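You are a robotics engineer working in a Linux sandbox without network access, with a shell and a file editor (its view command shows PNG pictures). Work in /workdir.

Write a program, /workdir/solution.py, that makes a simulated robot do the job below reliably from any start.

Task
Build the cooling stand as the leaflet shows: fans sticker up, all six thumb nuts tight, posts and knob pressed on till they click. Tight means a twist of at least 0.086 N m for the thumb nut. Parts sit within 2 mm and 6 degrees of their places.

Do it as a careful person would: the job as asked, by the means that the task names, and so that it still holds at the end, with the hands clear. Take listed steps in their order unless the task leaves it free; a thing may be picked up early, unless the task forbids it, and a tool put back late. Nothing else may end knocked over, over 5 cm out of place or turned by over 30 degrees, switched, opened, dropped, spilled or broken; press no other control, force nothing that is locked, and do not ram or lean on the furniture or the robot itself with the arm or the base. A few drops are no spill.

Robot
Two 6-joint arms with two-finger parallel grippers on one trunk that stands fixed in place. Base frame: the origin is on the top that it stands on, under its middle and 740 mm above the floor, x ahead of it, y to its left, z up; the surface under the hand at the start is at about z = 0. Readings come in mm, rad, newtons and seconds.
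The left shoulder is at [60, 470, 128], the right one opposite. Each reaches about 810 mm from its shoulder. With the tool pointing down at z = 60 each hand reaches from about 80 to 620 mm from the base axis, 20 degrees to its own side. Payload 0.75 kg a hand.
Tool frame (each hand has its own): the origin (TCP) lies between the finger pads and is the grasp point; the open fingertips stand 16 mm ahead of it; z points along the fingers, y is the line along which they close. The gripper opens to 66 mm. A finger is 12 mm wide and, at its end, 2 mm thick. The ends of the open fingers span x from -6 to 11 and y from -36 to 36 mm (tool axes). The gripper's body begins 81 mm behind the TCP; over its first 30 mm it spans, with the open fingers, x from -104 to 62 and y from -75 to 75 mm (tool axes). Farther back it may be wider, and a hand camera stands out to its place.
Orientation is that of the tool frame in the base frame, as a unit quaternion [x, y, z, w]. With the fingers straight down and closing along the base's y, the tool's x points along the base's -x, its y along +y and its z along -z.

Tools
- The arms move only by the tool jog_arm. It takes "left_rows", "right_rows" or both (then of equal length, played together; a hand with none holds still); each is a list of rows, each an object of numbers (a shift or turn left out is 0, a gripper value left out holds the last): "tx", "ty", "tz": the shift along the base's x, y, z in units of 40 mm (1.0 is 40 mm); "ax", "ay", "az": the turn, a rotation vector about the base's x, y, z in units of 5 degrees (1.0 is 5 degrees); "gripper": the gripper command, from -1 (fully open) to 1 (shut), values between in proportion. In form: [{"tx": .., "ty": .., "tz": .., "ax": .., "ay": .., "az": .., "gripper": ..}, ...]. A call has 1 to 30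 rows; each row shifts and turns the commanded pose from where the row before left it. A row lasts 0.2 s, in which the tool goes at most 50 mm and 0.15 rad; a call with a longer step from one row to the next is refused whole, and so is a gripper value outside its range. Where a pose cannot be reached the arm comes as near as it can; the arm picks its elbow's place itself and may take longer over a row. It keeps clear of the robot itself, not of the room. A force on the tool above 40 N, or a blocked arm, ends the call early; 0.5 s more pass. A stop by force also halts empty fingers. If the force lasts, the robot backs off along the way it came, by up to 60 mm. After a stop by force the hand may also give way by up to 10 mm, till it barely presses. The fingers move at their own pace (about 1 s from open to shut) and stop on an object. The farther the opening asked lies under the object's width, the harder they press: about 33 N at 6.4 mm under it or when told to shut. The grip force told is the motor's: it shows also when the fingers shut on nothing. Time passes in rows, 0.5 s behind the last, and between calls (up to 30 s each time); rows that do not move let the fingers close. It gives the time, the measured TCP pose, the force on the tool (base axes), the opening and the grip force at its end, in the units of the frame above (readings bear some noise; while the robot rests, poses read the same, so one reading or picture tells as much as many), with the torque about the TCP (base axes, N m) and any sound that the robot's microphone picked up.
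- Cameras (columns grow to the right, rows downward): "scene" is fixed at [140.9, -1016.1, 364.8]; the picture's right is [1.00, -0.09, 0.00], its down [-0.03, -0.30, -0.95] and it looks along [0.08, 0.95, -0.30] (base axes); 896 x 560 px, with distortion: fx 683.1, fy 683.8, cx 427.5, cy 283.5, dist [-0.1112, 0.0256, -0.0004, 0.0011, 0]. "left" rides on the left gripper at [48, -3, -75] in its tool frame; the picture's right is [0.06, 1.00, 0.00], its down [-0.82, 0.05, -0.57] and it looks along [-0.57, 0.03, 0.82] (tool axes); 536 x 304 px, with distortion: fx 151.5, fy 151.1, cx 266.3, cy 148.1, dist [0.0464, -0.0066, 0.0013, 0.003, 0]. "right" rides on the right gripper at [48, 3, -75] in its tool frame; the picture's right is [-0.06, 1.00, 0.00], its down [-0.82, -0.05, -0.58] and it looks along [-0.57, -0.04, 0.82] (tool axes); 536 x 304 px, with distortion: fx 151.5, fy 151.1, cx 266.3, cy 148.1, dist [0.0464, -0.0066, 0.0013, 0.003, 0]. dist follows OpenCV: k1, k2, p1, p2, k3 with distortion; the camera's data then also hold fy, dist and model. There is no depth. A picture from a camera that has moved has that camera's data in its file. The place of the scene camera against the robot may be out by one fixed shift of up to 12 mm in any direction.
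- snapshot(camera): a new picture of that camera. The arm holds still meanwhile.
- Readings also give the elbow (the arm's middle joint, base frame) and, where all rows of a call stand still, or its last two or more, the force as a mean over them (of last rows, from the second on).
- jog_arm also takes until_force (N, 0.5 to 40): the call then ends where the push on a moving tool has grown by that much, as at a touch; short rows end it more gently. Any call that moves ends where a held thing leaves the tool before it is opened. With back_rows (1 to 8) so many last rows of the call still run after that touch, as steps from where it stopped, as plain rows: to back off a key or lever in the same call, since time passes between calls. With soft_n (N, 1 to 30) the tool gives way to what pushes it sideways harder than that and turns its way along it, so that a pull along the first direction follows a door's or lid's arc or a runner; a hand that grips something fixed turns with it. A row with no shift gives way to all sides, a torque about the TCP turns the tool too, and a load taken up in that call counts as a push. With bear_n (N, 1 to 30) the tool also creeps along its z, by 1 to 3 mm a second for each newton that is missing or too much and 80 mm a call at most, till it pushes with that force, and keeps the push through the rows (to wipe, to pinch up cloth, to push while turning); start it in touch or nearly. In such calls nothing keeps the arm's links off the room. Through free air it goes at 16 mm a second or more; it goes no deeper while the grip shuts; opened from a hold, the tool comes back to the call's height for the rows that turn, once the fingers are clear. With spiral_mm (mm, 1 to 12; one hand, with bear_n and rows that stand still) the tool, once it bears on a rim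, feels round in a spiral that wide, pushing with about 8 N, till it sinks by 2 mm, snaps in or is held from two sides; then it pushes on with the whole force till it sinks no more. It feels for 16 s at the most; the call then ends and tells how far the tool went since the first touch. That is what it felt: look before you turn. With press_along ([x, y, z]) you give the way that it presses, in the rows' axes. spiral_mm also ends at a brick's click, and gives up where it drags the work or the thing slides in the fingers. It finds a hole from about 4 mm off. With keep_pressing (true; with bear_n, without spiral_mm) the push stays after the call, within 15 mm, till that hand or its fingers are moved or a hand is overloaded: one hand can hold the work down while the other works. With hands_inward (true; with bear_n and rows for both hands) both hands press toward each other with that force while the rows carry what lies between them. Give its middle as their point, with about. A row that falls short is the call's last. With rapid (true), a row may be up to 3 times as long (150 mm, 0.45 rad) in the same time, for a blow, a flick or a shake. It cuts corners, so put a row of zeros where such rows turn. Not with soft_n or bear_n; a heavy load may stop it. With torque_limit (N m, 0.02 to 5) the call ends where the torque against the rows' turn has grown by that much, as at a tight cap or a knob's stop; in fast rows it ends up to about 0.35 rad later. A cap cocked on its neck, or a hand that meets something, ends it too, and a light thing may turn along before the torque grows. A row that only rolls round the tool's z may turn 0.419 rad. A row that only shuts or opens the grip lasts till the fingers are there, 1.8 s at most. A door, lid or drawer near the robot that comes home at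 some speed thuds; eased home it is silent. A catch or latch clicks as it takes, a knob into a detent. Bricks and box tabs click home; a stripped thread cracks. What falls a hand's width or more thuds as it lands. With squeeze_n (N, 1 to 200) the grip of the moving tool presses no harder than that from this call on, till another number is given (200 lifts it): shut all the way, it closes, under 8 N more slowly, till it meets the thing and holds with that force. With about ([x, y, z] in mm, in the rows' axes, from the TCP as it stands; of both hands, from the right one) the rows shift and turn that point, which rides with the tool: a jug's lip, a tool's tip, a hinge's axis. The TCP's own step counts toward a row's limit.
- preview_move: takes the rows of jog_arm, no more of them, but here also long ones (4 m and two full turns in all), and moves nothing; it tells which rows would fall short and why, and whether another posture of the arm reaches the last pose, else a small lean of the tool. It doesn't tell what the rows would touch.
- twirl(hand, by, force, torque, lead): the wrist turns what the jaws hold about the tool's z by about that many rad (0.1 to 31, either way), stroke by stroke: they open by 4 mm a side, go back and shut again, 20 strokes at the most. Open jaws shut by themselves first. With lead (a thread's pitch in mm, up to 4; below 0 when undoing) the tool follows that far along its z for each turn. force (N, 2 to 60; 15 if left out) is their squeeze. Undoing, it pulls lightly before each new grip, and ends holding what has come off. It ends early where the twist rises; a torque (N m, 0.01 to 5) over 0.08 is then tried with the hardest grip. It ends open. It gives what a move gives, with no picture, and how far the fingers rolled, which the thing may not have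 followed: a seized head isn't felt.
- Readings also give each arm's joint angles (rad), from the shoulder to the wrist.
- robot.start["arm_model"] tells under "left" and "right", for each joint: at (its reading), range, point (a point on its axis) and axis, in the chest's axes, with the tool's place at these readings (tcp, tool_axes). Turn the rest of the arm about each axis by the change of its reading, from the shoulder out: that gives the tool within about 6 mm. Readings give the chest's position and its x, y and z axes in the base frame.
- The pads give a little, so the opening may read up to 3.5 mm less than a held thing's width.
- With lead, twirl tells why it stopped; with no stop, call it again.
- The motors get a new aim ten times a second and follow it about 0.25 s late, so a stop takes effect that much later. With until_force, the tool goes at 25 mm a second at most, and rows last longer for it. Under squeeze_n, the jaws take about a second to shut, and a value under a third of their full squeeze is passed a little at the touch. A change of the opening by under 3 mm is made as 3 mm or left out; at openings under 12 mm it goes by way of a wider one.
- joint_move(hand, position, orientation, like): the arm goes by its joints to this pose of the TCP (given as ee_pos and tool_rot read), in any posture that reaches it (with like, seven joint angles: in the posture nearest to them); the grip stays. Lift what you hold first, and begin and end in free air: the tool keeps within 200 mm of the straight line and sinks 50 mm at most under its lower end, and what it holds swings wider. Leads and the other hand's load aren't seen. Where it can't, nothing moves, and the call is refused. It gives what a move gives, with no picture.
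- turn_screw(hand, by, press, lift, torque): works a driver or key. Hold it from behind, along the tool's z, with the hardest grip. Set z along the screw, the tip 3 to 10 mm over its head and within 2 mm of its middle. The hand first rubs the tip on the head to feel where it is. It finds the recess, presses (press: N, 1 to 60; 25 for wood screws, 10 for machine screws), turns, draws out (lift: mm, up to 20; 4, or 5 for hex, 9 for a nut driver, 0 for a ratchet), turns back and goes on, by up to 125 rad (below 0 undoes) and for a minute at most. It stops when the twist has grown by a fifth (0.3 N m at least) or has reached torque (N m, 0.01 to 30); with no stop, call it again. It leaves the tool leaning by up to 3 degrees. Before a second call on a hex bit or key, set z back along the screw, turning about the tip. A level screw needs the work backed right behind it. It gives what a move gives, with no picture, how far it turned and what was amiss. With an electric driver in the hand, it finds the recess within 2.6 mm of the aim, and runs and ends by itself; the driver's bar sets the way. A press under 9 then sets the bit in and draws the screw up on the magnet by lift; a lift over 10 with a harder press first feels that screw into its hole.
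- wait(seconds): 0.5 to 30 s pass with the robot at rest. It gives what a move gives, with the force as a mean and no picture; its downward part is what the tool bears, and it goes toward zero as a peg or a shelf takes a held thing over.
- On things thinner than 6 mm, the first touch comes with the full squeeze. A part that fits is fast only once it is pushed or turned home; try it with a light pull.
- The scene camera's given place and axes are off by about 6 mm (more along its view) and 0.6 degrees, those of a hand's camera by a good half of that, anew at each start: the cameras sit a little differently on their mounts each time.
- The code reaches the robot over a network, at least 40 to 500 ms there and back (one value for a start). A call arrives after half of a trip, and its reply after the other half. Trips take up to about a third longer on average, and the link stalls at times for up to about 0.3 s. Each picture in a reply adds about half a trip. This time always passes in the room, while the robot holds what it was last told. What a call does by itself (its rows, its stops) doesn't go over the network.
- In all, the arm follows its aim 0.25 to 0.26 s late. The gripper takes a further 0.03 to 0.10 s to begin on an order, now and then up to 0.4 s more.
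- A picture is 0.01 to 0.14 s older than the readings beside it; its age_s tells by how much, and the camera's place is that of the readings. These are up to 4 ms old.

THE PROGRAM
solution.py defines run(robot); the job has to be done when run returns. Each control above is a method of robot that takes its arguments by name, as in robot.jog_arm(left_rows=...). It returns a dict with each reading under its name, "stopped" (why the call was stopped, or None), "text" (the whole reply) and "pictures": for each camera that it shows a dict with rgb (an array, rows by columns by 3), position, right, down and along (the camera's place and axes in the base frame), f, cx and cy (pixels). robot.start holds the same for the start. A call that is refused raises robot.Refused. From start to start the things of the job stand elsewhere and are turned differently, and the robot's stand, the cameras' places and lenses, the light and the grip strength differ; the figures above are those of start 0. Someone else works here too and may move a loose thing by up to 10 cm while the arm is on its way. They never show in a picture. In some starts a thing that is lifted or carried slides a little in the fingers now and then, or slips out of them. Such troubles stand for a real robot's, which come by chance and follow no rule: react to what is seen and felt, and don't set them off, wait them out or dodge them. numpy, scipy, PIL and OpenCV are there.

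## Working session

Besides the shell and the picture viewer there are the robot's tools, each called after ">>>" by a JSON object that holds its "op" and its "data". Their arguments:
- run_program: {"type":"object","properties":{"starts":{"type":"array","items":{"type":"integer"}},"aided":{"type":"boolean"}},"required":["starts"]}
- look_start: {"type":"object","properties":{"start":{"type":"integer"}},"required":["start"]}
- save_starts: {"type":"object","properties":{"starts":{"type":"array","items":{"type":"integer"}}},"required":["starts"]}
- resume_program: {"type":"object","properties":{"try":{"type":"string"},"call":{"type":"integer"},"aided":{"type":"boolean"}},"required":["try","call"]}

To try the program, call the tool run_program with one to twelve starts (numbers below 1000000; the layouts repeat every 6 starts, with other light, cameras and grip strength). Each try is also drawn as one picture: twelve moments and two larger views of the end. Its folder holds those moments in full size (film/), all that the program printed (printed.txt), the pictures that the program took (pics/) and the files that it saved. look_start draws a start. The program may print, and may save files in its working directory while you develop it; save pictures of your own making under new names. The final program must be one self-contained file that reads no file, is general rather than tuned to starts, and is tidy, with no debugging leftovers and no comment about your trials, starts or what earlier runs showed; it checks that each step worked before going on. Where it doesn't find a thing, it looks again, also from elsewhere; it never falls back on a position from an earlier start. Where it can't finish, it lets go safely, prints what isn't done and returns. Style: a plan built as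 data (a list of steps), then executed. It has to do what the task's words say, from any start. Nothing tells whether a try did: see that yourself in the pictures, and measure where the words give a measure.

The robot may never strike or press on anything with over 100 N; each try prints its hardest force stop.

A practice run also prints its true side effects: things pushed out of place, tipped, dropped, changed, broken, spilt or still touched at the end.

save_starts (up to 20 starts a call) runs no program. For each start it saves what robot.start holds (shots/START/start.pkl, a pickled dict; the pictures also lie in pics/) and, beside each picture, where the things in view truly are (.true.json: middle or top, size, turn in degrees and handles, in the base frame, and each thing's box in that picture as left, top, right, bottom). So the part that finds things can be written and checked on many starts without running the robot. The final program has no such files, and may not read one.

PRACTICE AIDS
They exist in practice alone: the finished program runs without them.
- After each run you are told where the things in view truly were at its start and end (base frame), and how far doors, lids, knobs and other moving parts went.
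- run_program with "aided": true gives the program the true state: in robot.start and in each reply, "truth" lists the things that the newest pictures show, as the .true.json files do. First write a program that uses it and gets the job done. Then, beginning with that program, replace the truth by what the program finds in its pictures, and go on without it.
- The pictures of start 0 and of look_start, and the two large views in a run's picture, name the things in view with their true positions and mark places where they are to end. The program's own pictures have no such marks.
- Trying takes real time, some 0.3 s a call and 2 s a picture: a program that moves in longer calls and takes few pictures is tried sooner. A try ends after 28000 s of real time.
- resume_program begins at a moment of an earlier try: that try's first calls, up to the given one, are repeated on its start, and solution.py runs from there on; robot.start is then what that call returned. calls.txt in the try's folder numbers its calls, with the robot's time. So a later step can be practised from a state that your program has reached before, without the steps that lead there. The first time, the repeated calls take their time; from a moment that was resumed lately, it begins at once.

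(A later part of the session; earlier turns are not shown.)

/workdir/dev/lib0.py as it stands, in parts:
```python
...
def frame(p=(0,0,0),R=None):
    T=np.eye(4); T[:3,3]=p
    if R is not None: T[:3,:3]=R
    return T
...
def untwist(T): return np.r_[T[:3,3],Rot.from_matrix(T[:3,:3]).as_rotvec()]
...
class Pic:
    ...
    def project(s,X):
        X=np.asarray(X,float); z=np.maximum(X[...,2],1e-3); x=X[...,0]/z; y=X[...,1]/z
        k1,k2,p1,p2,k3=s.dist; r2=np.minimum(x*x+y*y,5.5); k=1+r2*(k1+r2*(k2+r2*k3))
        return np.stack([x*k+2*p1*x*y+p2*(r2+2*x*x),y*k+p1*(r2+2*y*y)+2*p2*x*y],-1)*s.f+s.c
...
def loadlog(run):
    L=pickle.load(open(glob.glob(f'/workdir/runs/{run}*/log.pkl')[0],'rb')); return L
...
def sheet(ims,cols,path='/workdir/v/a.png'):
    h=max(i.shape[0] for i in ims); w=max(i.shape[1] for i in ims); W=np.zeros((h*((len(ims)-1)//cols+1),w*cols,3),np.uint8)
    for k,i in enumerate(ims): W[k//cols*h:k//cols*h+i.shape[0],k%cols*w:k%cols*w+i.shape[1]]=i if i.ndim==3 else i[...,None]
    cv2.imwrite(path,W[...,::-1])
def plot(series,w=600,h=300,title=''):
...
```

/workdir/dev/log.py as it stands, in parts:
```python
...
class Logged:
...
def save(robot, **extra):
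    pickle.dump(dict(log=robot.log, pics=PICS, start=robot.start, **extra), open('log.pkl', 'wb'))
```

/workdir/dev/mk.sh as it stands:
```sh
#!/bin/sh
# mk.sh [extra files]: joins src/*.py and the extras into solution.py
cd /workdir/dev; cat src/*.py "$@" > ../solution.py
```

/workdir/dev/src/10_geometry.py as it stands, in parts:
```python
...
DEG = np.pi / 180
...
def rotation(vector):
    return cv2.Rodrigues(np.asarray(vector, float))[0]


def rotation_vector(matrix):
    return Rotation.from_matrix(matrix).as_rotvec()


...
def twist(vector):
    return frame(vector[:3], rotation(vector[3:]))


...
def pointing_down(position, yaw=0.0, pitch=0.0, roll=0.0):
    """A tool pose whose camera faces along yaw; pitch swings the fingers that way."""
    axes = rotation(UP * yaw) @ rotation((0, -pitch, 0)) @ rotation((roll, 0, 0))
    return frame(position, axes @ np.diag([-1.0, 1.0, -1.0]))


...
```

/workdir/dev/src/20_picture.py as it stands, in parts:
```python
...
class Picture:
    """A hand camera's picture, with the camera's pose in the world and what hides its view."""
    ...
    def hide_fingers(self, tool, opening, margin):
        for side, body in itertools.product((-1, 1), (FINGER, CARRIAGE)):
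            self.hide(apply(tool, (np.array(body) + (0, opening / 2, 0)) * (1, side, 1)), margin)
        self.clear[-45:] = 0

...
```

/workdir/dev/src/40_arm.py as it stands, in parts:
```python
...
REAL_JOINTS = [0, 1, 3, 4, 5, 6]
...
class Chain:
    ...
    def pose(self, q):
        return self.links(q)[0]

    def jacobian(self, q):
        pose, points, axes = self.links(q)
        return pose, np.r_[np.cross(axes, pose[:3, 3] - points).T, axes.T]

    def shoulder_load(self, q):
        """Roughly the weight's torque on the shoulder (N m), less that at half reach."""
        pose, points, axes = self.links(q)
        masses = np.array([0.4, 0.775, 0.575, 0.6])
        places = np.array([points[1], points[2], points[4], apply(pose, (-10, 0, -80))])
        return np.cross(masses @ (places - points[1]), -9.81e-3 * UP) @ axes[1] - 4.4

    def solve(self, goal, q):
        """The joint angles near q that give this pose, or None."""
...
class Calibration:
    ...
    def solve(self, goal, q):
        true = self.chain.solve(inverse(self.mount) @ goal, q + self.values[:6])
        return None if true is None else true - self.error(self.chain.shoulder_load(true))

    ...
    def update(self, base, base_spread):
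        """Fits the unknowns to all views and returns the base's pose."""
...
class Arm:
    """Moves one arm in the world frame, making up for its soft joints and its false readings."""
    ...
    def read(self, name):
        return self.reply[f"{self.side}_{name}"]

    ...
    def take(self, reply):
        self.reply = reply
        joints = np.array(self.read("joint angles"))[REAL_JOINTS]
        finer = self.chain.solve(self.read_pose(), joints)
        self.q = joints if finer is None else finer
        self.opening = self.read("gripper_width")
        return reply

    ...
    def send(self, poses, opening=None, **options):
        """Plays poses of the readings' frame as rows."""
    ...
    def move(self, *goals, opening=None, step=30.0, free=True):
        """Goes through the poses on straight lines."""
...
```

```bash
cd /workdir
head -c 2600 runs/008_start21/printed.txt; for s in 20 22 23 24 25; do echo; grep -E "^(search|dq|  searched|11 )" runs/008_start$s/printed.txt | cut -c1-200; grep -E "^(white|dust|finger|thumb)" runs/008_start$s/printed.txt | tr '\n' ';'; done; python3 - <<'E'
import pickle,re
D=pickle.load(open('/workdir/runs/008_start21/log.pkl','rb'))
keys=set(D['log'][0]['r'])
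print(keys)
for l in D['log']:
    ex={k:v for k,v in l['r'].items() if k not in keys}
    if ex and l['name']!='snapshot': print(l['n'],str(l['tag'])[:30],str(ex)[:400])
print(D['log'][5]['r']['text'][:300]); print(D['log'][4]['r']['text'][:300])
E
```

```text
can read True /workdir/runs/008_start21
search 0.9913419913419913 229.0 [ 236.94 -211.63   30.05   -2.32    0.12  -86.94] 1.0788869760000002
0 0.99 209 [-0.68  0.37  0.33 -0.1   0.18 -0.05] 0.21 194
1 0.99 190 [ 0.16  0.21 -0.2   0.39 -0.1  -0.03] 0.13 174
2 0.99 190 [-0.23 -1.02 -0.66  0.25 -0.17 -0.07] 0.15 144
3 0.99 178 [-0.04 -0.47  0.08 -0.27 -0.02  0.  ] 0.24 132
4 0.99 139 [ 0.18  0.36 -0.08 -0.3  -0.14 -0.07] 0.39 130
5 0.99 188 [-0.12 -0.23 -0.16  0.79 -0.1  -0.08] 0.29 146
6 0.98 167 [-0.37 -0.02  0.03  0.02 -0.02  0.09] 0.32 129
7 0.98 169 [-0.07  0.37 -0.03  0.06  0.12 -0.06] 0.31 120
8 0.98 157 [-0.16 -0.    0.72 -0.25  0.04  0.05] 0.36 115
9 0.98 189 [-0.12 -0.01  0.17  0.16 -0.01 -0.04] 0.35 112
10 0.98 166 [ 0.03 -0.39  0.22 -0.29  0.06  0.05] 0.4 113
11 1.0 196 [ 0.15  0.04  0.15 -0.13  0.09  0.05] 0.38 199
dq [-0.    0.08  0.03 -0.32 -2.44  3.25] 0.25135152417859724 eye [-0.35 -1.65  0.54] [-0.04  0.12  0.14] mount [ 0.   -0.    0.46] [ 0.12  0.08 -0.  ]
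survey [-1.51 -0.62  1.93] True
survey [-0.38 -0.73 -1.22] True
survey [-0.75  1.33 -0.93] True
survey [-2.22  1.38  1.48] True
survey [ 0.61  0.54 -2.95] True
survey [-1.11  0.59 -1.52] True
finger guard [ 0.28  1.34 32.23] 1.42 8
white fan [ 41.05 -19.82 -45.54] 6.12 8
finger guard [-25.63  -0.38  22.72] 1.53 8
thumb nut [ 32.02 -12.59 -48.65] 3.07 8
thumb nut [-2.67 -8.66 -0.12] 0.78 8
66 66.0; 50 49.9; 35 35.0; 20 20.1; 10 9.9; 0 0.0; {'stopped': None, 'text': 'every row is in reach', 'every row is in reach': '', 'truth': [{'name': 'cooling stand base', 'centre': [241.0, -199.0, 31.0], 'size': [290.0, 140.0, 62.0], 'yaw': -90.0, 'tilt': 0, 'foot_top_z': [0.0, 62.0]}, {'name': 'dust filter', 'centre': [115.0, -49.0, 4.0], 'size': [50.0, 50.0, 8.0], 'yaw': -105.0, 'tilt': 0, 'foot_top_z': [0.0, 8.0]}, {'name': 'white fan', 'centre': [110.0, -134.0, 8.0], 'size': [50.0, 50.0, 15.0], 'yaw': -82.0, 'tilt': 0, 'foot_top_z': [0.0, 15.0]}, {'name': 'finger guard', 'centre': [179.0, -389.0, 11.0], 'size': [50.0, 50.0, 3.0], 'yaw': -95.0, 'tilt': 0, 'foot_top_z': [9.0, 12.0]}, {'name': 'dust filter', 'centre': [203.0, 118.0, 4.0], 'size': [50.0, 50.0, 8.0], 'yaw': -91.0, 'tilt': 0, 'foot_top_z': [0.0, 8.0]}, {'name': 'white fan', 'centre': [273.0, 6.0, 8.0], 'size': [50.0, 50.0, 15.0], 'yaw': -96.0, 'tilt': 0, 'foot_top_z': [0.0, 15.0]}, {'name': 'finger guard', 'centre': [260.0, -395.0, 11.0], 'size': [50.0, 50.0, 3.0], 'yaw': -95.0, 'tilt': 0, 'foot_top_z': [9.0, 12.0]}, {'name': 'dust filter', 'centre': [472.0, 73.0, 4.0], 'size': [50.0, 50.0, 8.0], 'yaw': -76.0, 'tilt': 0, 'foot_top_z': 
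search 1.0 214.0 [ 216.86 -232.41   31.13   -3.92   -0.95 -113.19] 0.941972093
11 0.98 186 [ 0.31  0.26  0.45 -0.06  0.06 -0.02] 0.55 200
dq [-0.   -0.02 -0.23 -0.65 -3.37  0.52] 0.10709363096075696 eye [-0.72 -0.76  1.33] [-0.18  0.2   0.15] mount [-0.   -0.01  1.23] [ 0.06  0.52 -0.  ]
finger guard [-5.49 -4.02  2.63] 0.34 8;white fan [-1.43  1.83 -7.8 ] 0.1 8;finger guard [ 1.29 -1.43  1.52] 0.73 8;thumb nut [-1.04 -0.09 -4.66] 0.64 8;thumb nut [ 1.08  0.47 -0.01] 1.81 8;
search 1.0 208.0 [ 269.82 -213.28   26.29    4.12   -5.46 -105.16] 0.93230339
11 0.99 190 [ 0.08  0.42  0.07 -0.05 -0.01 -0.05] 0.43 197
dq [-0.    0.39 -0.49  4.74  2.85 -0.49] 0.48198304031869144 eye [-3.28 -2.37  4.36] [-0.21  0.03  0.03] mount [-0.   -0.01  1.61] [ 0.38  0.23 -0.  ]
finger guard [-0.28 -1.73  1.28] 0.11 4;white fan [ 0.28 -1.22 -2.45] 0.87 8;finger guard [ 3.68 -0.23  3.52] 0.16 4;thumb nut [-2.83 -0.06 -0.64] 0.21 2;thumb nut [ 1.12 -0.3  -1.73] 0.32 2;
search 1.0 214.0 [ 213.89 -200.25   31.82    0.67    1.24  -71.35] 0.9875264800000001
11 0.97 187 [ 0.02  0.27 -0.03 -0.05 -0.03 -0.02] 0.45 200
dq [-0.    0.21 -0.24 -1.84  0.45 -2.44] -0.06577485458282326 eye [-1.22  0.64  2.73] [-0.22  0.16  0.08] mount [-0.   -0.    0.94] [-0.07  0.17 -0.  ]
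finger guard [-2.64 -1.27  1.82] 0.35 3;white fan [-2.71  1.18 -5.57] 0.24 8;finger guard [ 0.23 -0.51  2.9 ] 0.32 5;thumb nut [ 1.02  0.58 -5.66] 0.24 7;thumb nut [-0.31 -0.17  2.57] 0.28 2;
search 0.9947916666666666 191.0 [ 290.31 -228.07   22.96   -2.26   -5.5   -89.32] 1.003139395
11 1.0 189 [ 0.17  0.08  0.03 -0.13  0.03  0.06] 0.29 197
dq [-0.    0.05  0.41  4.32 -0.9  -5.74] -0.010252963320132064 eye [ 0.16 -0.3  -2.24] [-0.2   0.13 -0.  ] mount [-0.   -0.    1.79] [ 0.55 -0.07 -0.  ]
dust filter [ 1.92 -1.89  1.99] 0.26 3;finger guard [1.18 1.44 3.81] 0.03 7;white fan [-0.52  2.   -4.48] 0.56 8;finger guard [ 3.13 -2.21  3.63] 0.28 4;thumb nut [ 0.38  0.36 -2.93] 0.2 3;thumb nut [-0.79 -1.9  -0.08] 1.23 8;
search 0.9954954954954955 221.0 [ 255.25 -186.58   24.8     2.23    1.75  -88.86] 1.041034588
11 0.99 185 [ 0.21 -0.21  0.1  -0.11 -0.   -0.05] 0.31 196
dq [ 0.   -0.1   0.12 -1.74  2.04 -1.61] 0.14883581518310895 eye [-1.29  1.15 -4.31] [0.02 0.07 0.03] mount [0.   0.   0.58] [-0.11  0.11  0.  ]
finger guard [ 0.32 -1.03  5.16] 0.08 4;white fan [-1.44  0.11 -7.47] 0.33 8;finger guard [0.5  0.18 1.8 ] 0.22 4;thumb nut [-0.51  1.55 -3.87] 1.39 8;thumb nut [0.31 0.45 3.06] 0.36 3;{'left_tool_rot', "left joints allow a turn about the tool's z of", 'chest position', 'right_gripper_width', 'left_joint angles', 'left_wrist_force', 'right_joint angles', 'chest axes', 'truth', 'right_elbow', 'text', 'right_wrist_force', 'right_tool_rot', 'left_elbow', 'stopped', 'right_moment', 'left_grip_force', 'left_moment', 'right_grip_force', 'left_gripper_width', 't', 'left_ee_pos', 'right_ee_pos'}
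2 None {"right joints allow a turn about the tool's z of": [2.094, -3.84]}
4 ('cal', 0) {"right joints allow a turn about the tool's z of": [2.269, -3.84]}
6 ('cal', 1) {"right joints allow a turn about the tool's z of": [2.967, -3.142]}
8 ('cal', 2) {"right joints allow a turn about the tool's z of": [2.967, -2.967]}
10 ('cal', 3) {"right joints allow a turn about the tool's z of": [2.094, -4.014]}
12 ('cal', 4) {"right joints allow a turn about the tool's z of": [1.571, -4.363]}
14 ('cal', 5) {"right joints allow a turn about the tool's z of": [1.222, -4.712]}
16 ('cal', 6) {"right joints allow a turn about the tool's z of": [1.396, -4.538]}
18 ('cal', 7) {"right joints allow a turn about the tool's z of": [2.618, -3.316]}
20 ('cal', 8) {"right joints allow a turn about the tool's z of": [2.443, -3.491]}
22 ('cal', 9) {"right joints allow a turn about the tool's z of": [2.443, -3.491]}
24 ('cal', 10) {"right joints allow a turn about the tool's z of": [1.571, -4.363]}
26 ('cal', 11) {"right joints allow a turn about the tool's z of": [2.094, -4.014]}
28 ('survey', 0) {"right joints allow a turn about the tool's z of": [2.967, -2.967]}
30 ('survey', 1) {"right joints allow a turn about the tool's z of": [2.967, -2.967]}
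32 ('survey', 2) {"right joints allow a turn about the tool's z of": [2.967, -2.967]}
34 ('survey', 3) {"right joints allow a turn about the tool's z of": [2.967, -2.967]}
36 ('survey', 4) {"right joints allow a turn about the tool's z of": [2.967, -2.967]}
38 ('survey', 5) {"right joints allow a turn about the tool's z of": [2.967, -2.967]}
40 ('close', 'finger guard', arra {'right hand out of reach, approached as far as the arm can': "row 18 (row 18: the arm would meet the robot's body; short by 8.0 mm and 0.0 rad)", "right joints allow a turn about the tool's z of": [0.0, -1.222]}
41 ('close', 'finger guard', arra {'right hand out of reach, approached as far as the arm can': "row 1 (row 1: the arm would meet the robot's body; short by 17.0 mm and 0.035 rad)", "right joints allow a turn about the tool's z of": [0.0, -1.222]}
42 ('close', 'finger guard', arra {'right hand out of reach, approached as far as the arm can': "row 1 (row 1: the arm would meet the robot's body; short by 12.0 mm and 0.035 rad)", "right joints allow a turn about the tool's z of": [0.0, -1.222]}
43 ('close', 'finger guard', arra {'right hand out of reach, approached as far as the arm can': "row 1 (row 1: the arm would meet the robot's body; short by 12.0 mm and 0.035 rad)", "right joints allow a turn about the tool's z of": [0.0, -1.222]}
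44 ('close', 'finger guard', arra {'right hand out of reach, approached as far as the arm can': "row 1 (row 1: the arm would meet the robot's body; short by 12.0 mm and 0.035 rad)", "right joints allow a turn about the tool's z of": [0.0, -1.222]}
45 ('close', 'finger guard', arra {'right hand out of reach, approached as far as the arm can': "row 1 (row 1: the arm would meet the robot's body; short by 13.0 mm and 0.035 rad)", "right joints allow a turn about the tool's z of": [0.0, -1.222]}
46 ('close', 'finger guard', arra {'right hand out of reach, approached as far as the arm can': "row 1 (row 1: the arm would meet the robot's body; short by 12.0 mm and 0.035 rad)", "right joints allow a turn about the tool's z of": [0.0, -1.222]}
47 ('close', 'finger guard', arra {'right hand out of reach, approached as far as the arm can': "row 1 (row 1: the arm would meet the robot's body; short by 13.0 mm and 0.035 rad)", "right joints allow a turn about the tool's z of": [0.0, -1.222]}
49 ('close', 'white fan', array([ {"right joints allow a turn about the tool's z of": [3.491, -2.443]}
50 ('close', 'white fan', array([ {"right joints allow a turn about the tool's z of": [3.491, -2.443]}
51 ('close', 'white fan', array([ {"right joints allow a turn about the tool's z of": [3.491, -2.443]}
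52 ('close', 'white fan', array([ {"right joints allow a turn about the tool's z of": [3.491, -2.443]}
53 ('close', 'white fan', array([ {"right joints allow a turn about the tool's z of": [3.491, -2.443]}
54 ('close', 'white fan', array([ {"right joints allow a turn about the tool's z of": [3.491, -2.443]}
55 ('close', 'white fan', array([ {"right joints allow a turn about the tool's z of": [3.491, -2.618]}
56 ('close', 'white fan', array([ {"right joints allow a turn about the tool's z of": [3.491, -2.618]}
58 ('close', 'finger guard', arra {"right joints allow a turn about the tool's z of": [2.443, -3.491]}
59 ('close', 'finger guard', arra {"right joints allow a turn about the tool's z of": [2.618, -3.491]}
60 ('close', 'finger guard', arra {"right joints allow a turn about the tool's z of": [2.618, -3.491]}
61 ('close', 'finger guard', arra {"right joints allow a turn about the tool's z of": [2.618, -3.491]}
62 ('close', 'finger guard', arra {"right joints allow a turn about the tool's z of": [2.618, -3.316]}
63 ('close', 'finger guard', arra {"right joints allow a turn about the tool's z of": [2.618, -3.316]}
64 ('close', 'finger guard', arra {"right joints allow a turn about the tool's z of": [2.618, -3.316]}
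65 ('close', 'finger guard', arra {"right joints allow a turn about the tool's z of": [2.618, -3.316]}
67 ('close', 'thumb nut', array([ {"right joints allow a turn about the tool's z of": [3.142, -2.793]}
68 ('close', 'thumb nut', array([ {"right joints allow a turn about the tool's z of": [3.142, -2.793]}
69 ('close', 'thumb nut', array([ {"right joints allow a turn about the tool's z of": [3.142, -2.967]}
70 ('close', 'thumb nut', array([ {"right joints allow a turn about the tool's z of": [3.142, -2.967]}
71 ('close', 'thumb nut', array([ {"right joints allow a turn about the tool's z of": [3.142, -2.967]}
72 ('close', 'thumb nut', array([ {"right joints allow a turn about the tool's z of": [3.142, -2.967]}
73 ('close', 'thumb nut', array([ {"right joints allow a turn about the tool's z of": [3.142, -2.967]}
74 ('close', 'thumb nut', array([ {"right joints allow a turn about the tool's z of": [2.967, -2.967]}
76 ('close', 'thumb nut', array([ {"right joints allow a turn about the tool's z of": [3.142, -2.967]}
77 ('close', 'thumb nut', array([ {"right joints allow a turn about the tool's z of": [2.967, -2.967]}
78 ('close', 'thumb nut', array([ {"right joints allow a turn about the tool's z of": [2.967, -2.967]}
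79 ('close', 'thumb nut', array([ {"right joints allow a turn about the tool's z of": [2.967, -2.967]}
80 ('close', 'thumb nut', array([ {"right joints allow a turn about the tool's z of": [2.967, -2.967]}
81 ('close', 'thumb nut', array([ {"right joints allow a turn about the tool's z of": [2.967, -2.967]}
82 ('close', 'thumb nut', array([ {"right joints allow a turn about the tool's z of": [2.967, -2.967]}
83 ('close', 'thumb nut', array([ {"right joints allow a turn about the tool's z of": [2.967, -2.967]}
85 ('close', 'thumb nut', array([ {"right joints allow a turn about the tool's z of": [1.92, -4.014]}
86 ('open', 66) {'left_mean force': [-0.15, 0.0, 0.15], 'right_mean force': [-0.71, -1.73, 1.13], "right joints allow a turn about the tool's z of": [1.92, -4.014]}
88 ('open', 50) {'left_mean force': [0.19, -0.13, 0.15], 'right_mean force': [-0.31, -0.82, 0.91], "right joints allow a turn about the tool's z of": [1.92, -4.014]}
90 ('open', 35) {'left_mean force': [-0.16, -0.08, 0.04], 'right_mean force': [1.09, 0.54, 2.2], "right joints allow a turn about the tool's z of": [1.92, -4.014]}
92 ('open', 20) {'left_mean force': [-0.01, 0.05, -0.01], 'right_mean force': [0.17, 0.27, 2.03], "right joints allow a turn about the tool's z of": [1.92, -4.014]}
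94 ('open', 10) {'left_mean force': [0.22, 0.14, -0.01], 'right_mean force': [0.52, 0.44, 2.18], "right joints allow a turn about the tool's z of": [1.92, -4.014]}
96 ('open', 0) {'left_mean force': [0.05, -0.01, 0.12], 'right_mean force': [0.3, 0.84, 2.4], "right joints allow a turn about the tool's z of": [1.92, -4.014]}
98 ('open', 0) {'left_mean force': [0.29, 0.12, 0.09], 'right_mean force': [0.05, 0.57, 1.68], "right joints allow a turn about the tool's z of": [1.92, -4.014]}
99 ('open', 0) {'every row is in reach': ''}
t: 10.2
left_ee_pos: [331.1, 398.3, 271.2]
left_tool_rot: [0.001, 1.0, -0.001, 0.002]
left_wrist_force: [4.7, -2.1, 1.5]
left_moment: [0.04, 0.19, 0.03]
left_gripper_width: 66.0
left_grip_force: 0.1
left_joint angles: [0.258, -0.255, 0.0, 1.7, 0.0, 1.693, 0.257]
left_elbow: [43.1, 475.0, 432.9]
righ
taken
```

```bash
cd /workdir/dev; cat > util.py <<'E'
import sys,pickle,glob,importlib,types,json
import numpy as np,cv2
np.set_printoptions(precision=2,suppress=True,linewidth=220)
S=types.ModuleType('S'); sys.modules['S']=S
exec(compile(''.join(open(f).read() for f in sorted(glob.glob('/workdir/dev/src/*.py'))),'S','exec'),S.__dict__)
globals().update({k:v for k,v in S.__dict__.items() if not k.startswith('__')})
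from lib0 import sheet,plot
np.set_printoptions(precision=2,suppress=True,linewidth=220)
def show(T):
    x=untwist(T); return np.r_[x[:3],np.degrees(x[3:])]
class U(pickle.Unpickler):
    def find_class(s,m,n):
        return getattr(S,n) if hasattr(S,n) and not m.startswith(('numpy','builtins','scipy')) else super().find_class(m,n)
def load(run): return U(open(glob.glob(f'/workdir/runs/{run}*/log.pkl')[0],'rb')).load()
def pic(p,margin=3):
    P=Picture(p['data'],p['pose']); P.hide_fingers(p['tool'],p['opening'],margin); P.tool=p['tool']; return P
def u8(a): return np.clip(a,0,255).astype(np.uint8)
def big(a,s): return cv2.resize(u8(a),None,fx=s,fy=s,interpolation=cv2.INTER_CUBIC)
def crop(P,point,half,s):
    u,v=P.project(np.array(point,float)); return big(cv2.getRectSubPix(u8(P.rgb),(2*half,2*half),(float(round(u)+.5),float(round(v)+.5))),s)
def rowpose(T,row):
    g=lambda k:row.get(k,0)
    return frame(T[:3,3]+40*np.array([g('tx'),g('ty'),g('tz')]),rotation(5*DEG*np.array([g('ax'),g('ay'),g('az')]))@T[:3,:3])
E
cat > a20.py <<'E'
from util import *
for run,lo,hi in (('008_start20',76,86),('008_start25',60,69)):
    D=load(run)
    class Rb: start=D['start']
    a=Arm(Rb,'right'); T=a.chain.home; q=a.q; prev=q; pa=q
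    for l in D['log']:
        if l['name']=='jog_arm' and 'right_rows' in l['k']:
            A=[]
            for row in l['k']['right_rows']: T=rowpose(T,row); q=a.chain.solve(T,q); A.append(q)
            a.take(l['r'])
            if lo<=l['n']<=hi and len(A)>1: print(l['n'],len(A),'peak-before',((A[-2]-prev)*1e3).round(1),'moved',((a.q-prev)*1e3).round(1),'peak-after',((A[-2]-a.q)*1e3).round(1),'quant',((np.array(a.read('joint angles'))[REAL_JOINTS]-prev)*1e3).round(0))
            prev=a.q
    print(a.q)
E
python3 a20.py
```

```text
76 12 peak-before [-124.2  -83.1  145.9    1.5  -60.1   -1.4] moved [-126.7  -91.1  152.6    9.5  -61.7   -5.8] peak-after [ 2.5  8.1 -6.6 -8.   1.6  4.4] quant [-126.  -90.  152.    9.  -61.   -4.]
77 4 peak-before [  3.6 -35.7  -3.1  -5.3   0.4   6.2] moved [  2.2 -13.    8.2  -0.6  -3.4   2.4] peak-after [  1.4 -22.7 -11.3  -4.7   3.8   3.8] quant [  3. -11.   6.  -0.  -1.   4.]
78 4 peak-before [  3.6  22.2 -17.5 -14.8   0.5   6.2] moved [ 2.6  9.5 -0.1 -6.5 -3.1  4.9] peak-after [  1.   12.7 -17.5  -8.3   3.6   1.3] quant [ 2. 10. -2. -6. -3.  6.]
79 4 peak-before [  3.6  -7.2 -17.5 -13.1   8.9   6.2] moved [ 0.2 -0.1 -0.6  0.   0.7  0.2] peak-after [  3.5  -7.1 -16.9 -13.1   8.2   6. ] quant [-0.  0. -2.  0.  1.  1.]
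80 4 peak-before [  3.6  -7.2 -17.5 -14.4  15.6  -1.1] moved [ 0.6 -1.   0.6 -5.4  4.2 -2. ] peak-after [  3.   -6.2 -18.1  -9.   11.4   0.9] quant [ 1.  0. -1. -5.  7. -3.]
81 4 peak-before [  3.6  -7.2 -17.5  -4.1  -1.5   4.8] moved [ 1.4  0.5 -0.2  0.7 -4.7 -0.7] peak-after [  2.2  -7.6 -17.3  -4.8   3.2   5.5] quant [ 2.  1. -2.  0. -3. -1.]
82 4 peak-before [ -3.   -7.2 -17.5   2.6  14.5   4.8] moved [-2.8  0.3  3.7  4.   1.   0.3] peak-after [ -0.2  -7.5 -21.2  -1.5  13.5   4.5] quant [-2. -0.  4.  5.  1. -0.]
83 4 peak-before [  2.6  -7.2 -31.2 -10.4  16.9   4.8] moved [-0.4 -0.9  0.5  0.7  2.3 -0.7] peak-after [  3.   -6.3 -31.7 -11.1  14.6   5.5] quant [ 0. -0. -2.  1.  4. -1.]
85 15 peak-before [ 344.8 -483.7  539.1   -8.7  -79.  1424.6] moved [ 350.3 -466.9  530.9  -13.4  -65.6 1426.9] peak-after [ -5.4 -16.8   8.2   4.7 -13.4  -2.3] quant [ 350. -466.  529.  -14.  -64. 1426.]
[ 1.01 -0.06  2.08 -0.01  1.18  1.43]
60 4 peak-before [ -1.1 -44.5 -12.3 -12.4  21.5  11.5] moved [-0.5 -6.   1.4 -6.1 10.5  8.2] peak-after [ -0.6 -38.5 -13.7  -6.3  11.1   3.3] quant [ 0. -6.  2. -6. 10. 10.]
61 4 peak-before [ -1.1 -15.  -22.3   9.3  10.   -5.9] moved [ -0.3  -1.4 -10.4   6.5   3.    0.4] peak-after [ -0.8 -13.6 -11.9   2.8   7.   -6.3] quant [  1.  -0. -12.   7.   3.  -1.]
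62 4 peak-before [ -1.1 -15.    2.5 -12.8   5.9  -0.2] moved [ 0.1 -0.4 18.2 -7.1 -6.4 -0.5] peak-after [ -1.2 -14.6 -15.7  -5.8  12.3   0.4] quant [ 1.  1. 16. -6. -3. -1.]
63 4 peak-before [ -1.1 -14.9 -30.    8.2  18.6  -0.2] moved [ 0.2  2.  -9.9  5.6  9.2 -0.7] peak-after [ -1.3 -16.9 -20.1   2.6   9.3   0.5] quant [ 1.  1. -9.  6.  6. -1.]
64 4 peak-before [ -1.1 -15.  -14.2 -11.8   0.6  -0.2] moved [-1.2 -1.4  1.8 -3.9 -2.7 -0.4] peak-after [  0.1 -13.6 -16.   -8.    3.3   0.3] quant [-2. -3.  3. -3. -3. -1.]
65 4 peak-before [ -1.1 -14.9 -14.2   7.6  -0.3  -0.2] moved [  0.1   0.    3.4   7.7 -10.4   0.1] peak-after [ -1.2 -15.  -17.5  -0.1  10.1  -0.2] quant [ -0.  -1.   4.   8. -12.  -0.]
66 4 peak-before [ -1.1 -15.  -26.1 -14.   19.9  -0.2] moved [-0.5 -0.4  0.5 -6.9  4.2 -0.7] peak-after [ -0.5 -14.5 -26.6  -7.1  15.7   0.6] quant [-1. -1.  1. -6.  3. -0.]
68 14 peak-before [-225.4 -220.9  384.7   -2.  -158.    -6.1] moved [-222.3 -238.   395.3    2.2 -165.6   -3.9] peak-after [ -3.1  17.  -10.7  -4.2   7.6  -2.2] quant [-222. -240.  396.    1. -166.   -4.]
69 4 peak-before [ -0.6  22.2 -15.9  -2.5  13.    1.3] moved [-0.3  3.2  3.9  0.9 -0.7 -0.8] peak-after [ -0.3  19.  -19.7  -3.4  13.7   2. ] quant [0. 4. 1. 1. 2. 0.]
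[ 0.97 -0.03  2.05  0.01  1.09  0.96]
```

```bash
cd /workdir/dev; cat > a21.py <<'E'
from util import *
import lib0
def series(start,calls):
    class Rb: pass
    Rb.start=start; a=Arm(Rb,'right'); T=a.chain.home; q=a.q; out=[]
    for name,k,r in calls:
        if name=='jog_arm' and 'right_rows' in k:
            A=[]
            for row in k['right_rows']: T=rowpose(T,row); q=a.chain.solve(T,q); A.append(q)
        elif name!='wait': continue
        a.take(r); J=a.chain.jacobian(a.q)[1]; tau=J[:3].T@np.array(r['right_wrist_force'])/1e3+J[3:].T@np.array(r['right_moment'])
        out.append(dict(aim=q,A=A,q=a.q,tau=tau,J=J,load=a.chain.shoulder_load(a.q),name=name,t=r['t'],T=T))
    return out,a
if __name__=='__main__':
  L=lib0.loadlog('007_start3'); out,a=series(L[0][2],[l[:3] for l in L[1:]])
  E=np.array([o['aim']-o['q'] for o in out])*1e3; tau=np.array([o['tau'] for o in out]); ld=np.array([o['load'] for o in out])
  ims=[plot([(E[:,j]+(4*ld if j==1 else 0),tau[:,j],0)],w=420,h=280,title=f'J{j}') for j in range(6)]
  L=lib0.loadlog('006_start3'); out,a=series(L[0][2],[l[:3] for l in L[1:]])
  E=np.array([o['aim']-o['q'] for o in out])*1e3; tau=np.array([o['tau'] for o in out]); ld=np.array([o['load'] for o in out])
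  ims+=[plot([(E[:,j]+(4*ld if j==1 else 0),tau[:,j],0)],w=420,h=280,title=f'J{j}') for j in range(6)]
  sheet(ims,3)
E
python3 a21.py
```

```text
(no output)
```

View /workdir/v/a.png

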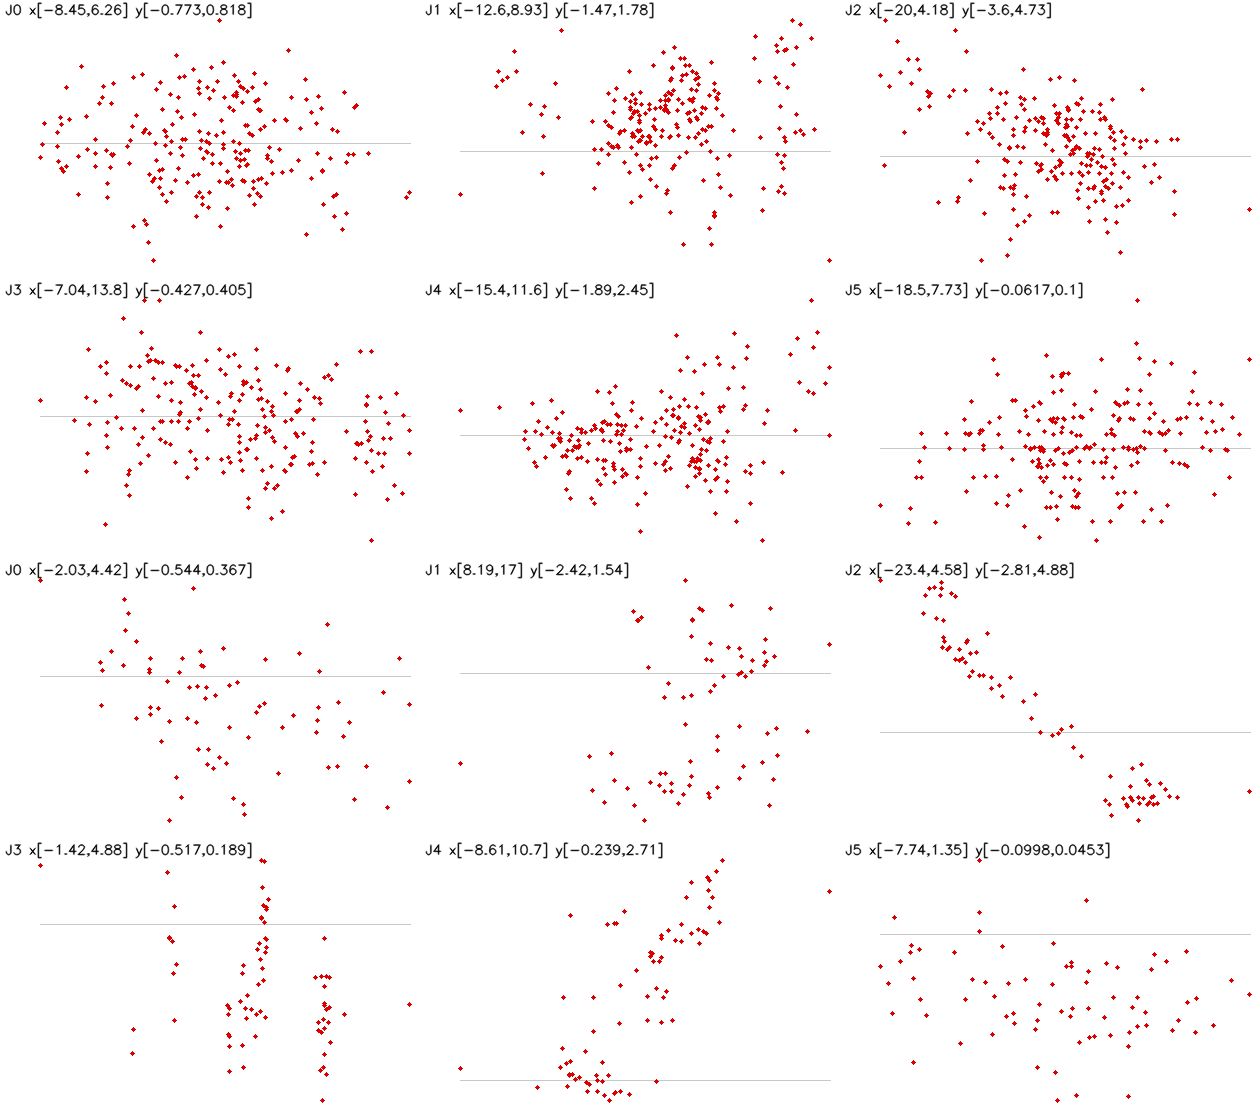

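```bash
cd /workdir/dev; cat > e5.py <<'E'
def run(robot):
    robot=Logged(robot); ex={}
    try:
        L,R=Arm(robot,'left'),Arm(robot,'right')
        L.move(pointing_down((330,400,270),0))
        R.move(pointing_down((350,-300,200)),pointing_down((400,-150,120)))
        robot.tag='pitch'
        for k in range(45): R.send([R.aim@twist([0,0,0,0,.002,0])])
        robot.tag='zero'
        for k in range(6): R.send([R.aim])
        robot.tag='back'
        for k in range(30): R.send([R.aim@twist([0,0,0,0,-.002,0])])
        q=R.chain.solve(R.aim,R.q); robot.tag='j4'
        for k in range(40): q=q+np.eye(6)[4]*.002; R.send([R.chain.pose(q)])
        robot.tag='jm'
        for k in range(6):
            T=pointing_down((400-10*k,-150,120+8*(-1)**k),0,.02*k); r=robot.joint_move(hand='right',position=T[:3,3].tolist(),orientation=Rotation.from_matrix(T[:3,:3]).as_quat().tolist(),like=R.read('joint angles')); t0=R.reply['t']; R.take(r); R.aim=T
            a=R.q.copy(); R.send([T]); print(k,round(r['t']-t0,1),(R.chain.solve(T,R.q)-a)*1e3,(R.q-a)*1e3)
    finally: save(robot,**ex)
E
./mk.sh log.py e5.py
```

```text
(no output)
```

>>> {"op": "run_program", "data": {"starts": [20], "aided": true}}

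```text
start 20: the program ran to its end; ended at 148 s after 135 calls; force stops 0; side effects: none; picture: runs/009_start20/film.png
truly, at the start (base frame, mm): cooling stand base middle [224.0, -214.0, 31.0], turned -114.0 degrees; dust filter middle [226.0, 117.0, 4.0], turned -113.0 degrees; white fan middle [169.0, -1.0, 8.0], turned -70.0 degrees; finger guard middle [251.0, -436.0, 11.0], turned -89.0 degrees; dust filter middle [306.0, 90.0, 4.0], turned -90.0 degrees; white fan middle [280.0, -3.0, 8.0], turned -110.0 degrees; finger guard middle [333.0, -435.0, 11.0], turned -89.0 degrees; dust filter middle [398.0, 94.0, 4.0], turned -67.0 degrees; white fan middle [402.0, 0.0, 8.0], turned -80.0 degrees; finger guard middle [415.0, -434.0, 11.0], turned -89.0 degrees; thumb nut middle [435.0, -149.0, 6.0], turned 110.0 degrees; thumb nut middle [452.0, -238.0, 6.0], turned 88.0 degrees; thumb nut middle [390.0, -130.0, 6.0], turned 100.0 degrees; thumb nut middle [406.0, -192.0, 6.0], turned 102.0 degrees; thumb nut middle [403.0, -256.0, 6.0], turned 105.0 degrees; thumb nut middle [409.0, -315.0, 6.0], turned 128.0 degrees
truly, at the end (base frame, mm): cooling stand base middle [224.0, -214.0, 31.0], turned -114.0 degrees; dust filter middle [226.0, 117.0, 4.0], turned -113.0 degrees; white fan middle [169.0, -1.0, 8.0], turned -70.0 degrees; finger guard middle [251.0, -436.0, 11.0], turned -89.0 degrees; dust filter middle [306.0, 90.0, 4.0], turned -90.0 degrees; white fan middle [280.0, -3.0, 8.0], turned -110.0 degrees; finger guard middle [333.0, -435.0, 11.0], turned -89.0 degrees; dust filter middle [398.0, 94.0, 4.0], turned -67.0 degrees; white fan middle [402.0, 0.0, 8.0], turned -80.0 degrees; finger guard middle [415.0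, -434.0, 11.0], turned -89.0 degrees; thumb nut middle [435.0, -149.0, 6.0], turned 110.0 degrees; thumb nut middle [390.0, -130.0, 6.0], turned 100.0 degrees; thumb nut middle [406.0, -192.0, 6.0], turned 102.0 degrees; thumb nut middle [403.0, -256.0, 6.0], turned 105.0 degrees; thumb nut middle [409.0, -315.0, 6.0], turned 128.0 degrees; rest post middle [206.0, -520.0, 24.0], turned 90.0 degrees
0 1.1 [  5.71 -13.9   -5.43  -7.42 -12.08   9.05] [ 1.03 -0.82  1.17 -1.13 -7.47  1.21]
1 1.2 [  2.92 -33.86   4.97  -3.97  -9.3    3.82] [ 1.67 -0.44  1.77 -2.88 -1.34  2.44]
2 1.1 [  4.11 -42.57   2.    -3.33   3.95   4.31] [ 0.48 -1.63  2.56 -0.   -0.92  0.5 ]
3 1.2 [  2.27 -44.26   9.48  -1.98 -13.2    0.4 ] [-0.28 -1.41  2.15  1.39 -2.28 -2.65]
4 1.2 [  1.85 -39.87   0.87  -0.44   6.45  -1.38] [ 1.04 -0.92  1.09 -1.45  1.4   1.43]
5 1.2 [  5.44 -40.32   3.87  -7.41  -7.83   8.96] [ 0.12 -2.09  3.57 -0.34 -4.35 -1.56]
```

```bash
cd /workdir/dev; cat > a22.py <<'E'
from a21 import *
D=load('009_start20'); L=[l for l in D['log'] if l['tag']!='jm']
out,a=series(D['start'],[(l['name'],l['k'],l['r']) for l in L]); out=out[1:]
Q=np.array([o['q'] for o in out])*1e3; A=np.array([o['aim'] for o in out])*1e3; n=np.arange(len(Q))
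sheet([plot([(n,A[:,j]-A[0,j]),(n,Q[:,j]-A[0,j])],w=700,h=330,title=f'J{j}') for j in (1,2,3,4)],2)
E
python3 a22.py
```

```text
(no output)
```

View /workdir/v/a.png

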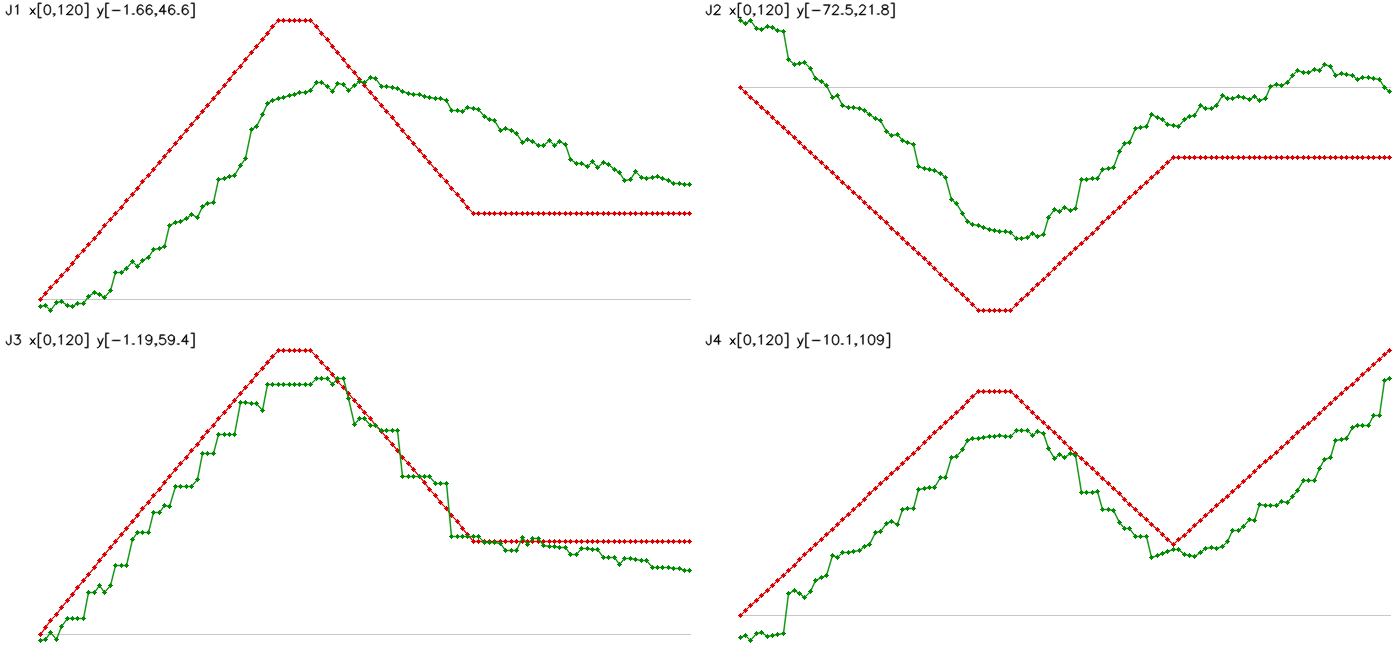

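```bash
cd /workdir/dev; cat > a22.py <<'E'
from a21 import *
D=load('009_start20'); L=[l for l in D['log'] if l['tag']!='jm']
out,a=series(D['start'],[(l['name'],l['k'],l['r']) for l in L]); out=out[1:]
n=np.arange(len(out)); E=np.array([np.r_[(a.chain.pose(o['q'])-o['T'])[:3,3],1e3*rotation_vector(a.chain.pose(o['q'])[:3,:3]@o['T'][:3,:3].T)] for o in out])
F=np.array([l['r']['right_wrist_force']+l['r']['right_moment'] for l in L if 'right_rows' in l['k']])[1:]
sheet([plot([(n,E[:,j]) for j in r],w=700,h=330,title=t) for r,t in (((0,1,2),'pos err xyz'),((3,4,5),'rot err'))]+[plot([(n,F[:,j]) for j in r],w=700,h=330,title=t) for r,t in (((0,1,2),'F'),((3,4,5),'M'))],2)
print(np.diff([o['t'] for o in out]).round(1)[:60])
E
python3 a22.py
```

```text
[1.1 1.  1.1 1.  1.1 1.  1.1 1.  1.1 1.1 1.  1.1 1.2 1.1 1.  1.1 1.  1.1 1.  1.1 1.1 1.1 1.  1.1 1.1 1.  1.1 1.  1.1 1.  1.1 1.1 1.1 1.  1.  1.1 1.2 1.1 1.  1.1 1.  1.1 1.  1.1 1.1 1.  1.1 1.  1.1 1.1 1.  1.  1.1 1.1
 1.  1.1 1.1 1.1 1.  1.1]
```

View /workdir/v/a.png

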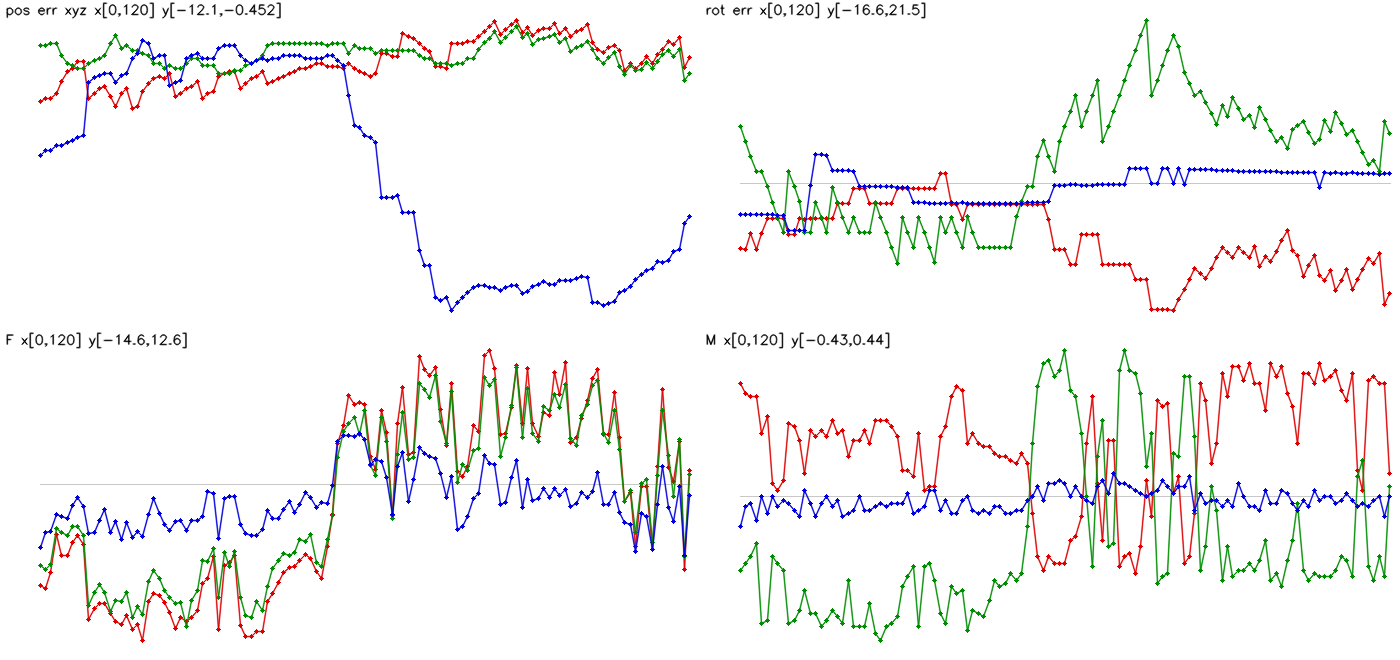

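```bash
cd /workdir/dev; cat > a23.py <<'E'
from util import *
ims=[]
for kind,h in (('dust filter',8),('white fan',15),('finger guard',12),('thumb nut',12)):
    n=0
    for s in (24,20,22,23,25):
        D=load(f'008_start{s}')
        for p in D['pics']:
            if p['tag'] and p['tag'][0]=='close' and p['tag'][1]==kind:
                c=p['tag'][2]; 
                if n<(1 if 'filter' in kind else 3 if 'fan' in kind else 4): ims.append(crop(pic(p),(c[0],c[1],h),*((45,4) if 'nut' not in kind else (18,10)))); n+=1
                break
sheet(ims,4)
E
python3 a23.py
```

```text
(no output)
```

View /workdir/v/a.png

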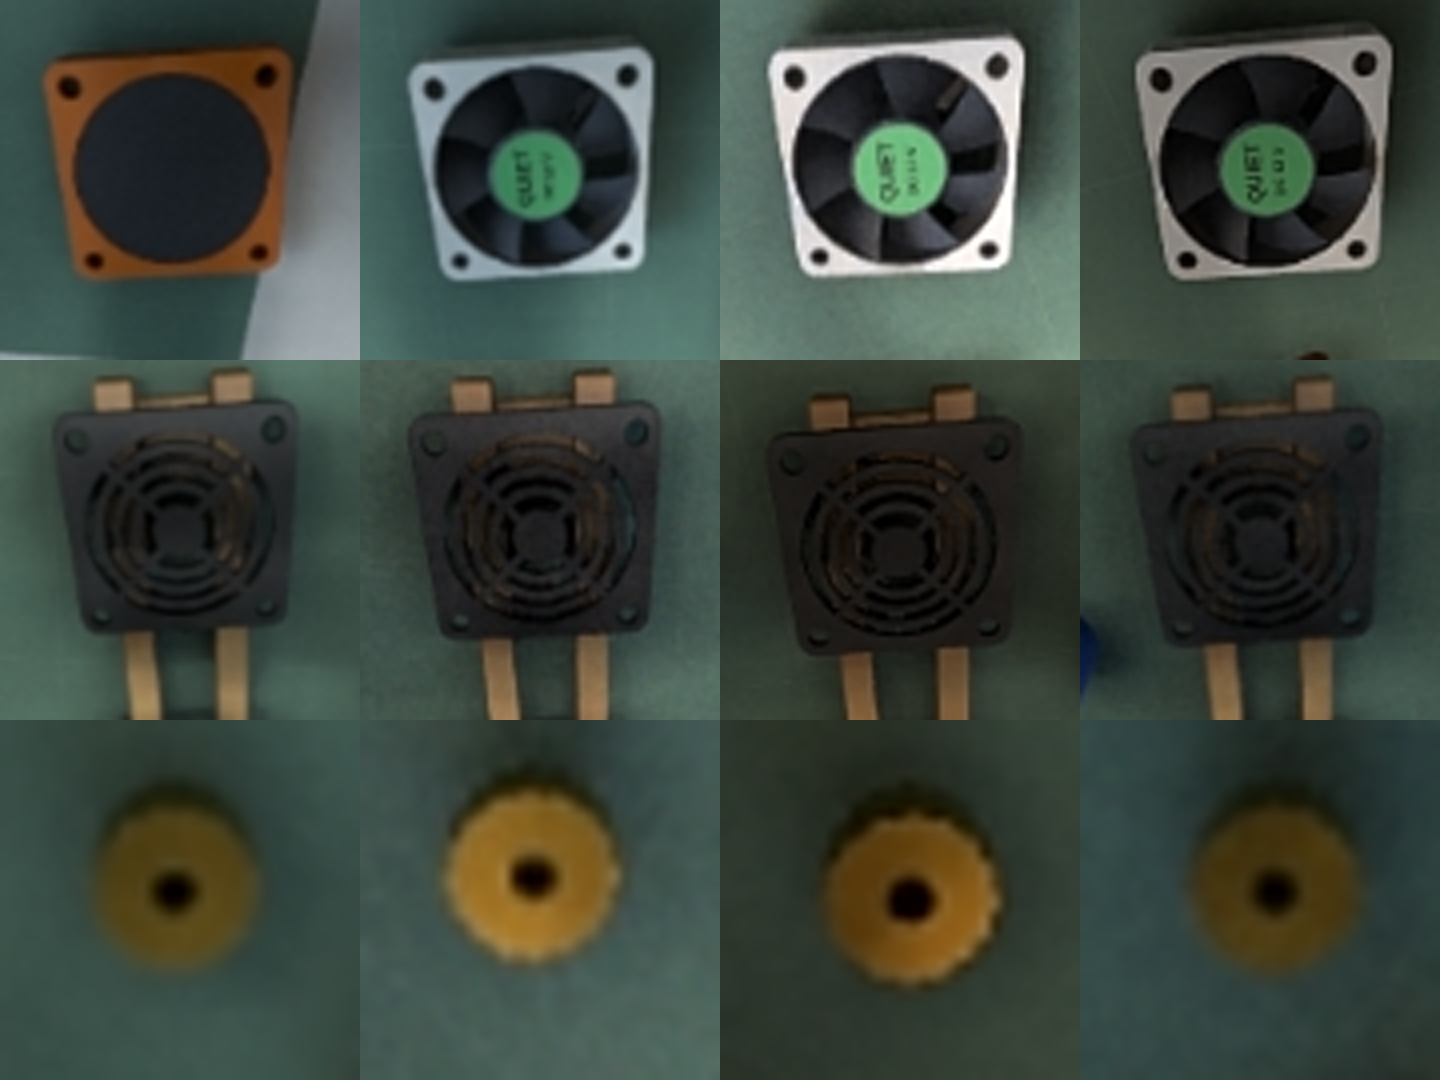

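```bash
cd /workdir/dev; cat > a24.py <<'E'
from util import *
ims=[]
for s in (22,21):
    D=load(f'008_start{s}')
    ims+=[u8(pic(p).rgb) for p in D['pics'] if p['tag'] and p['tag'][0]=='survey']
sheet(ims,3)
E
python3 a24.py
```

```text
(no output)
```

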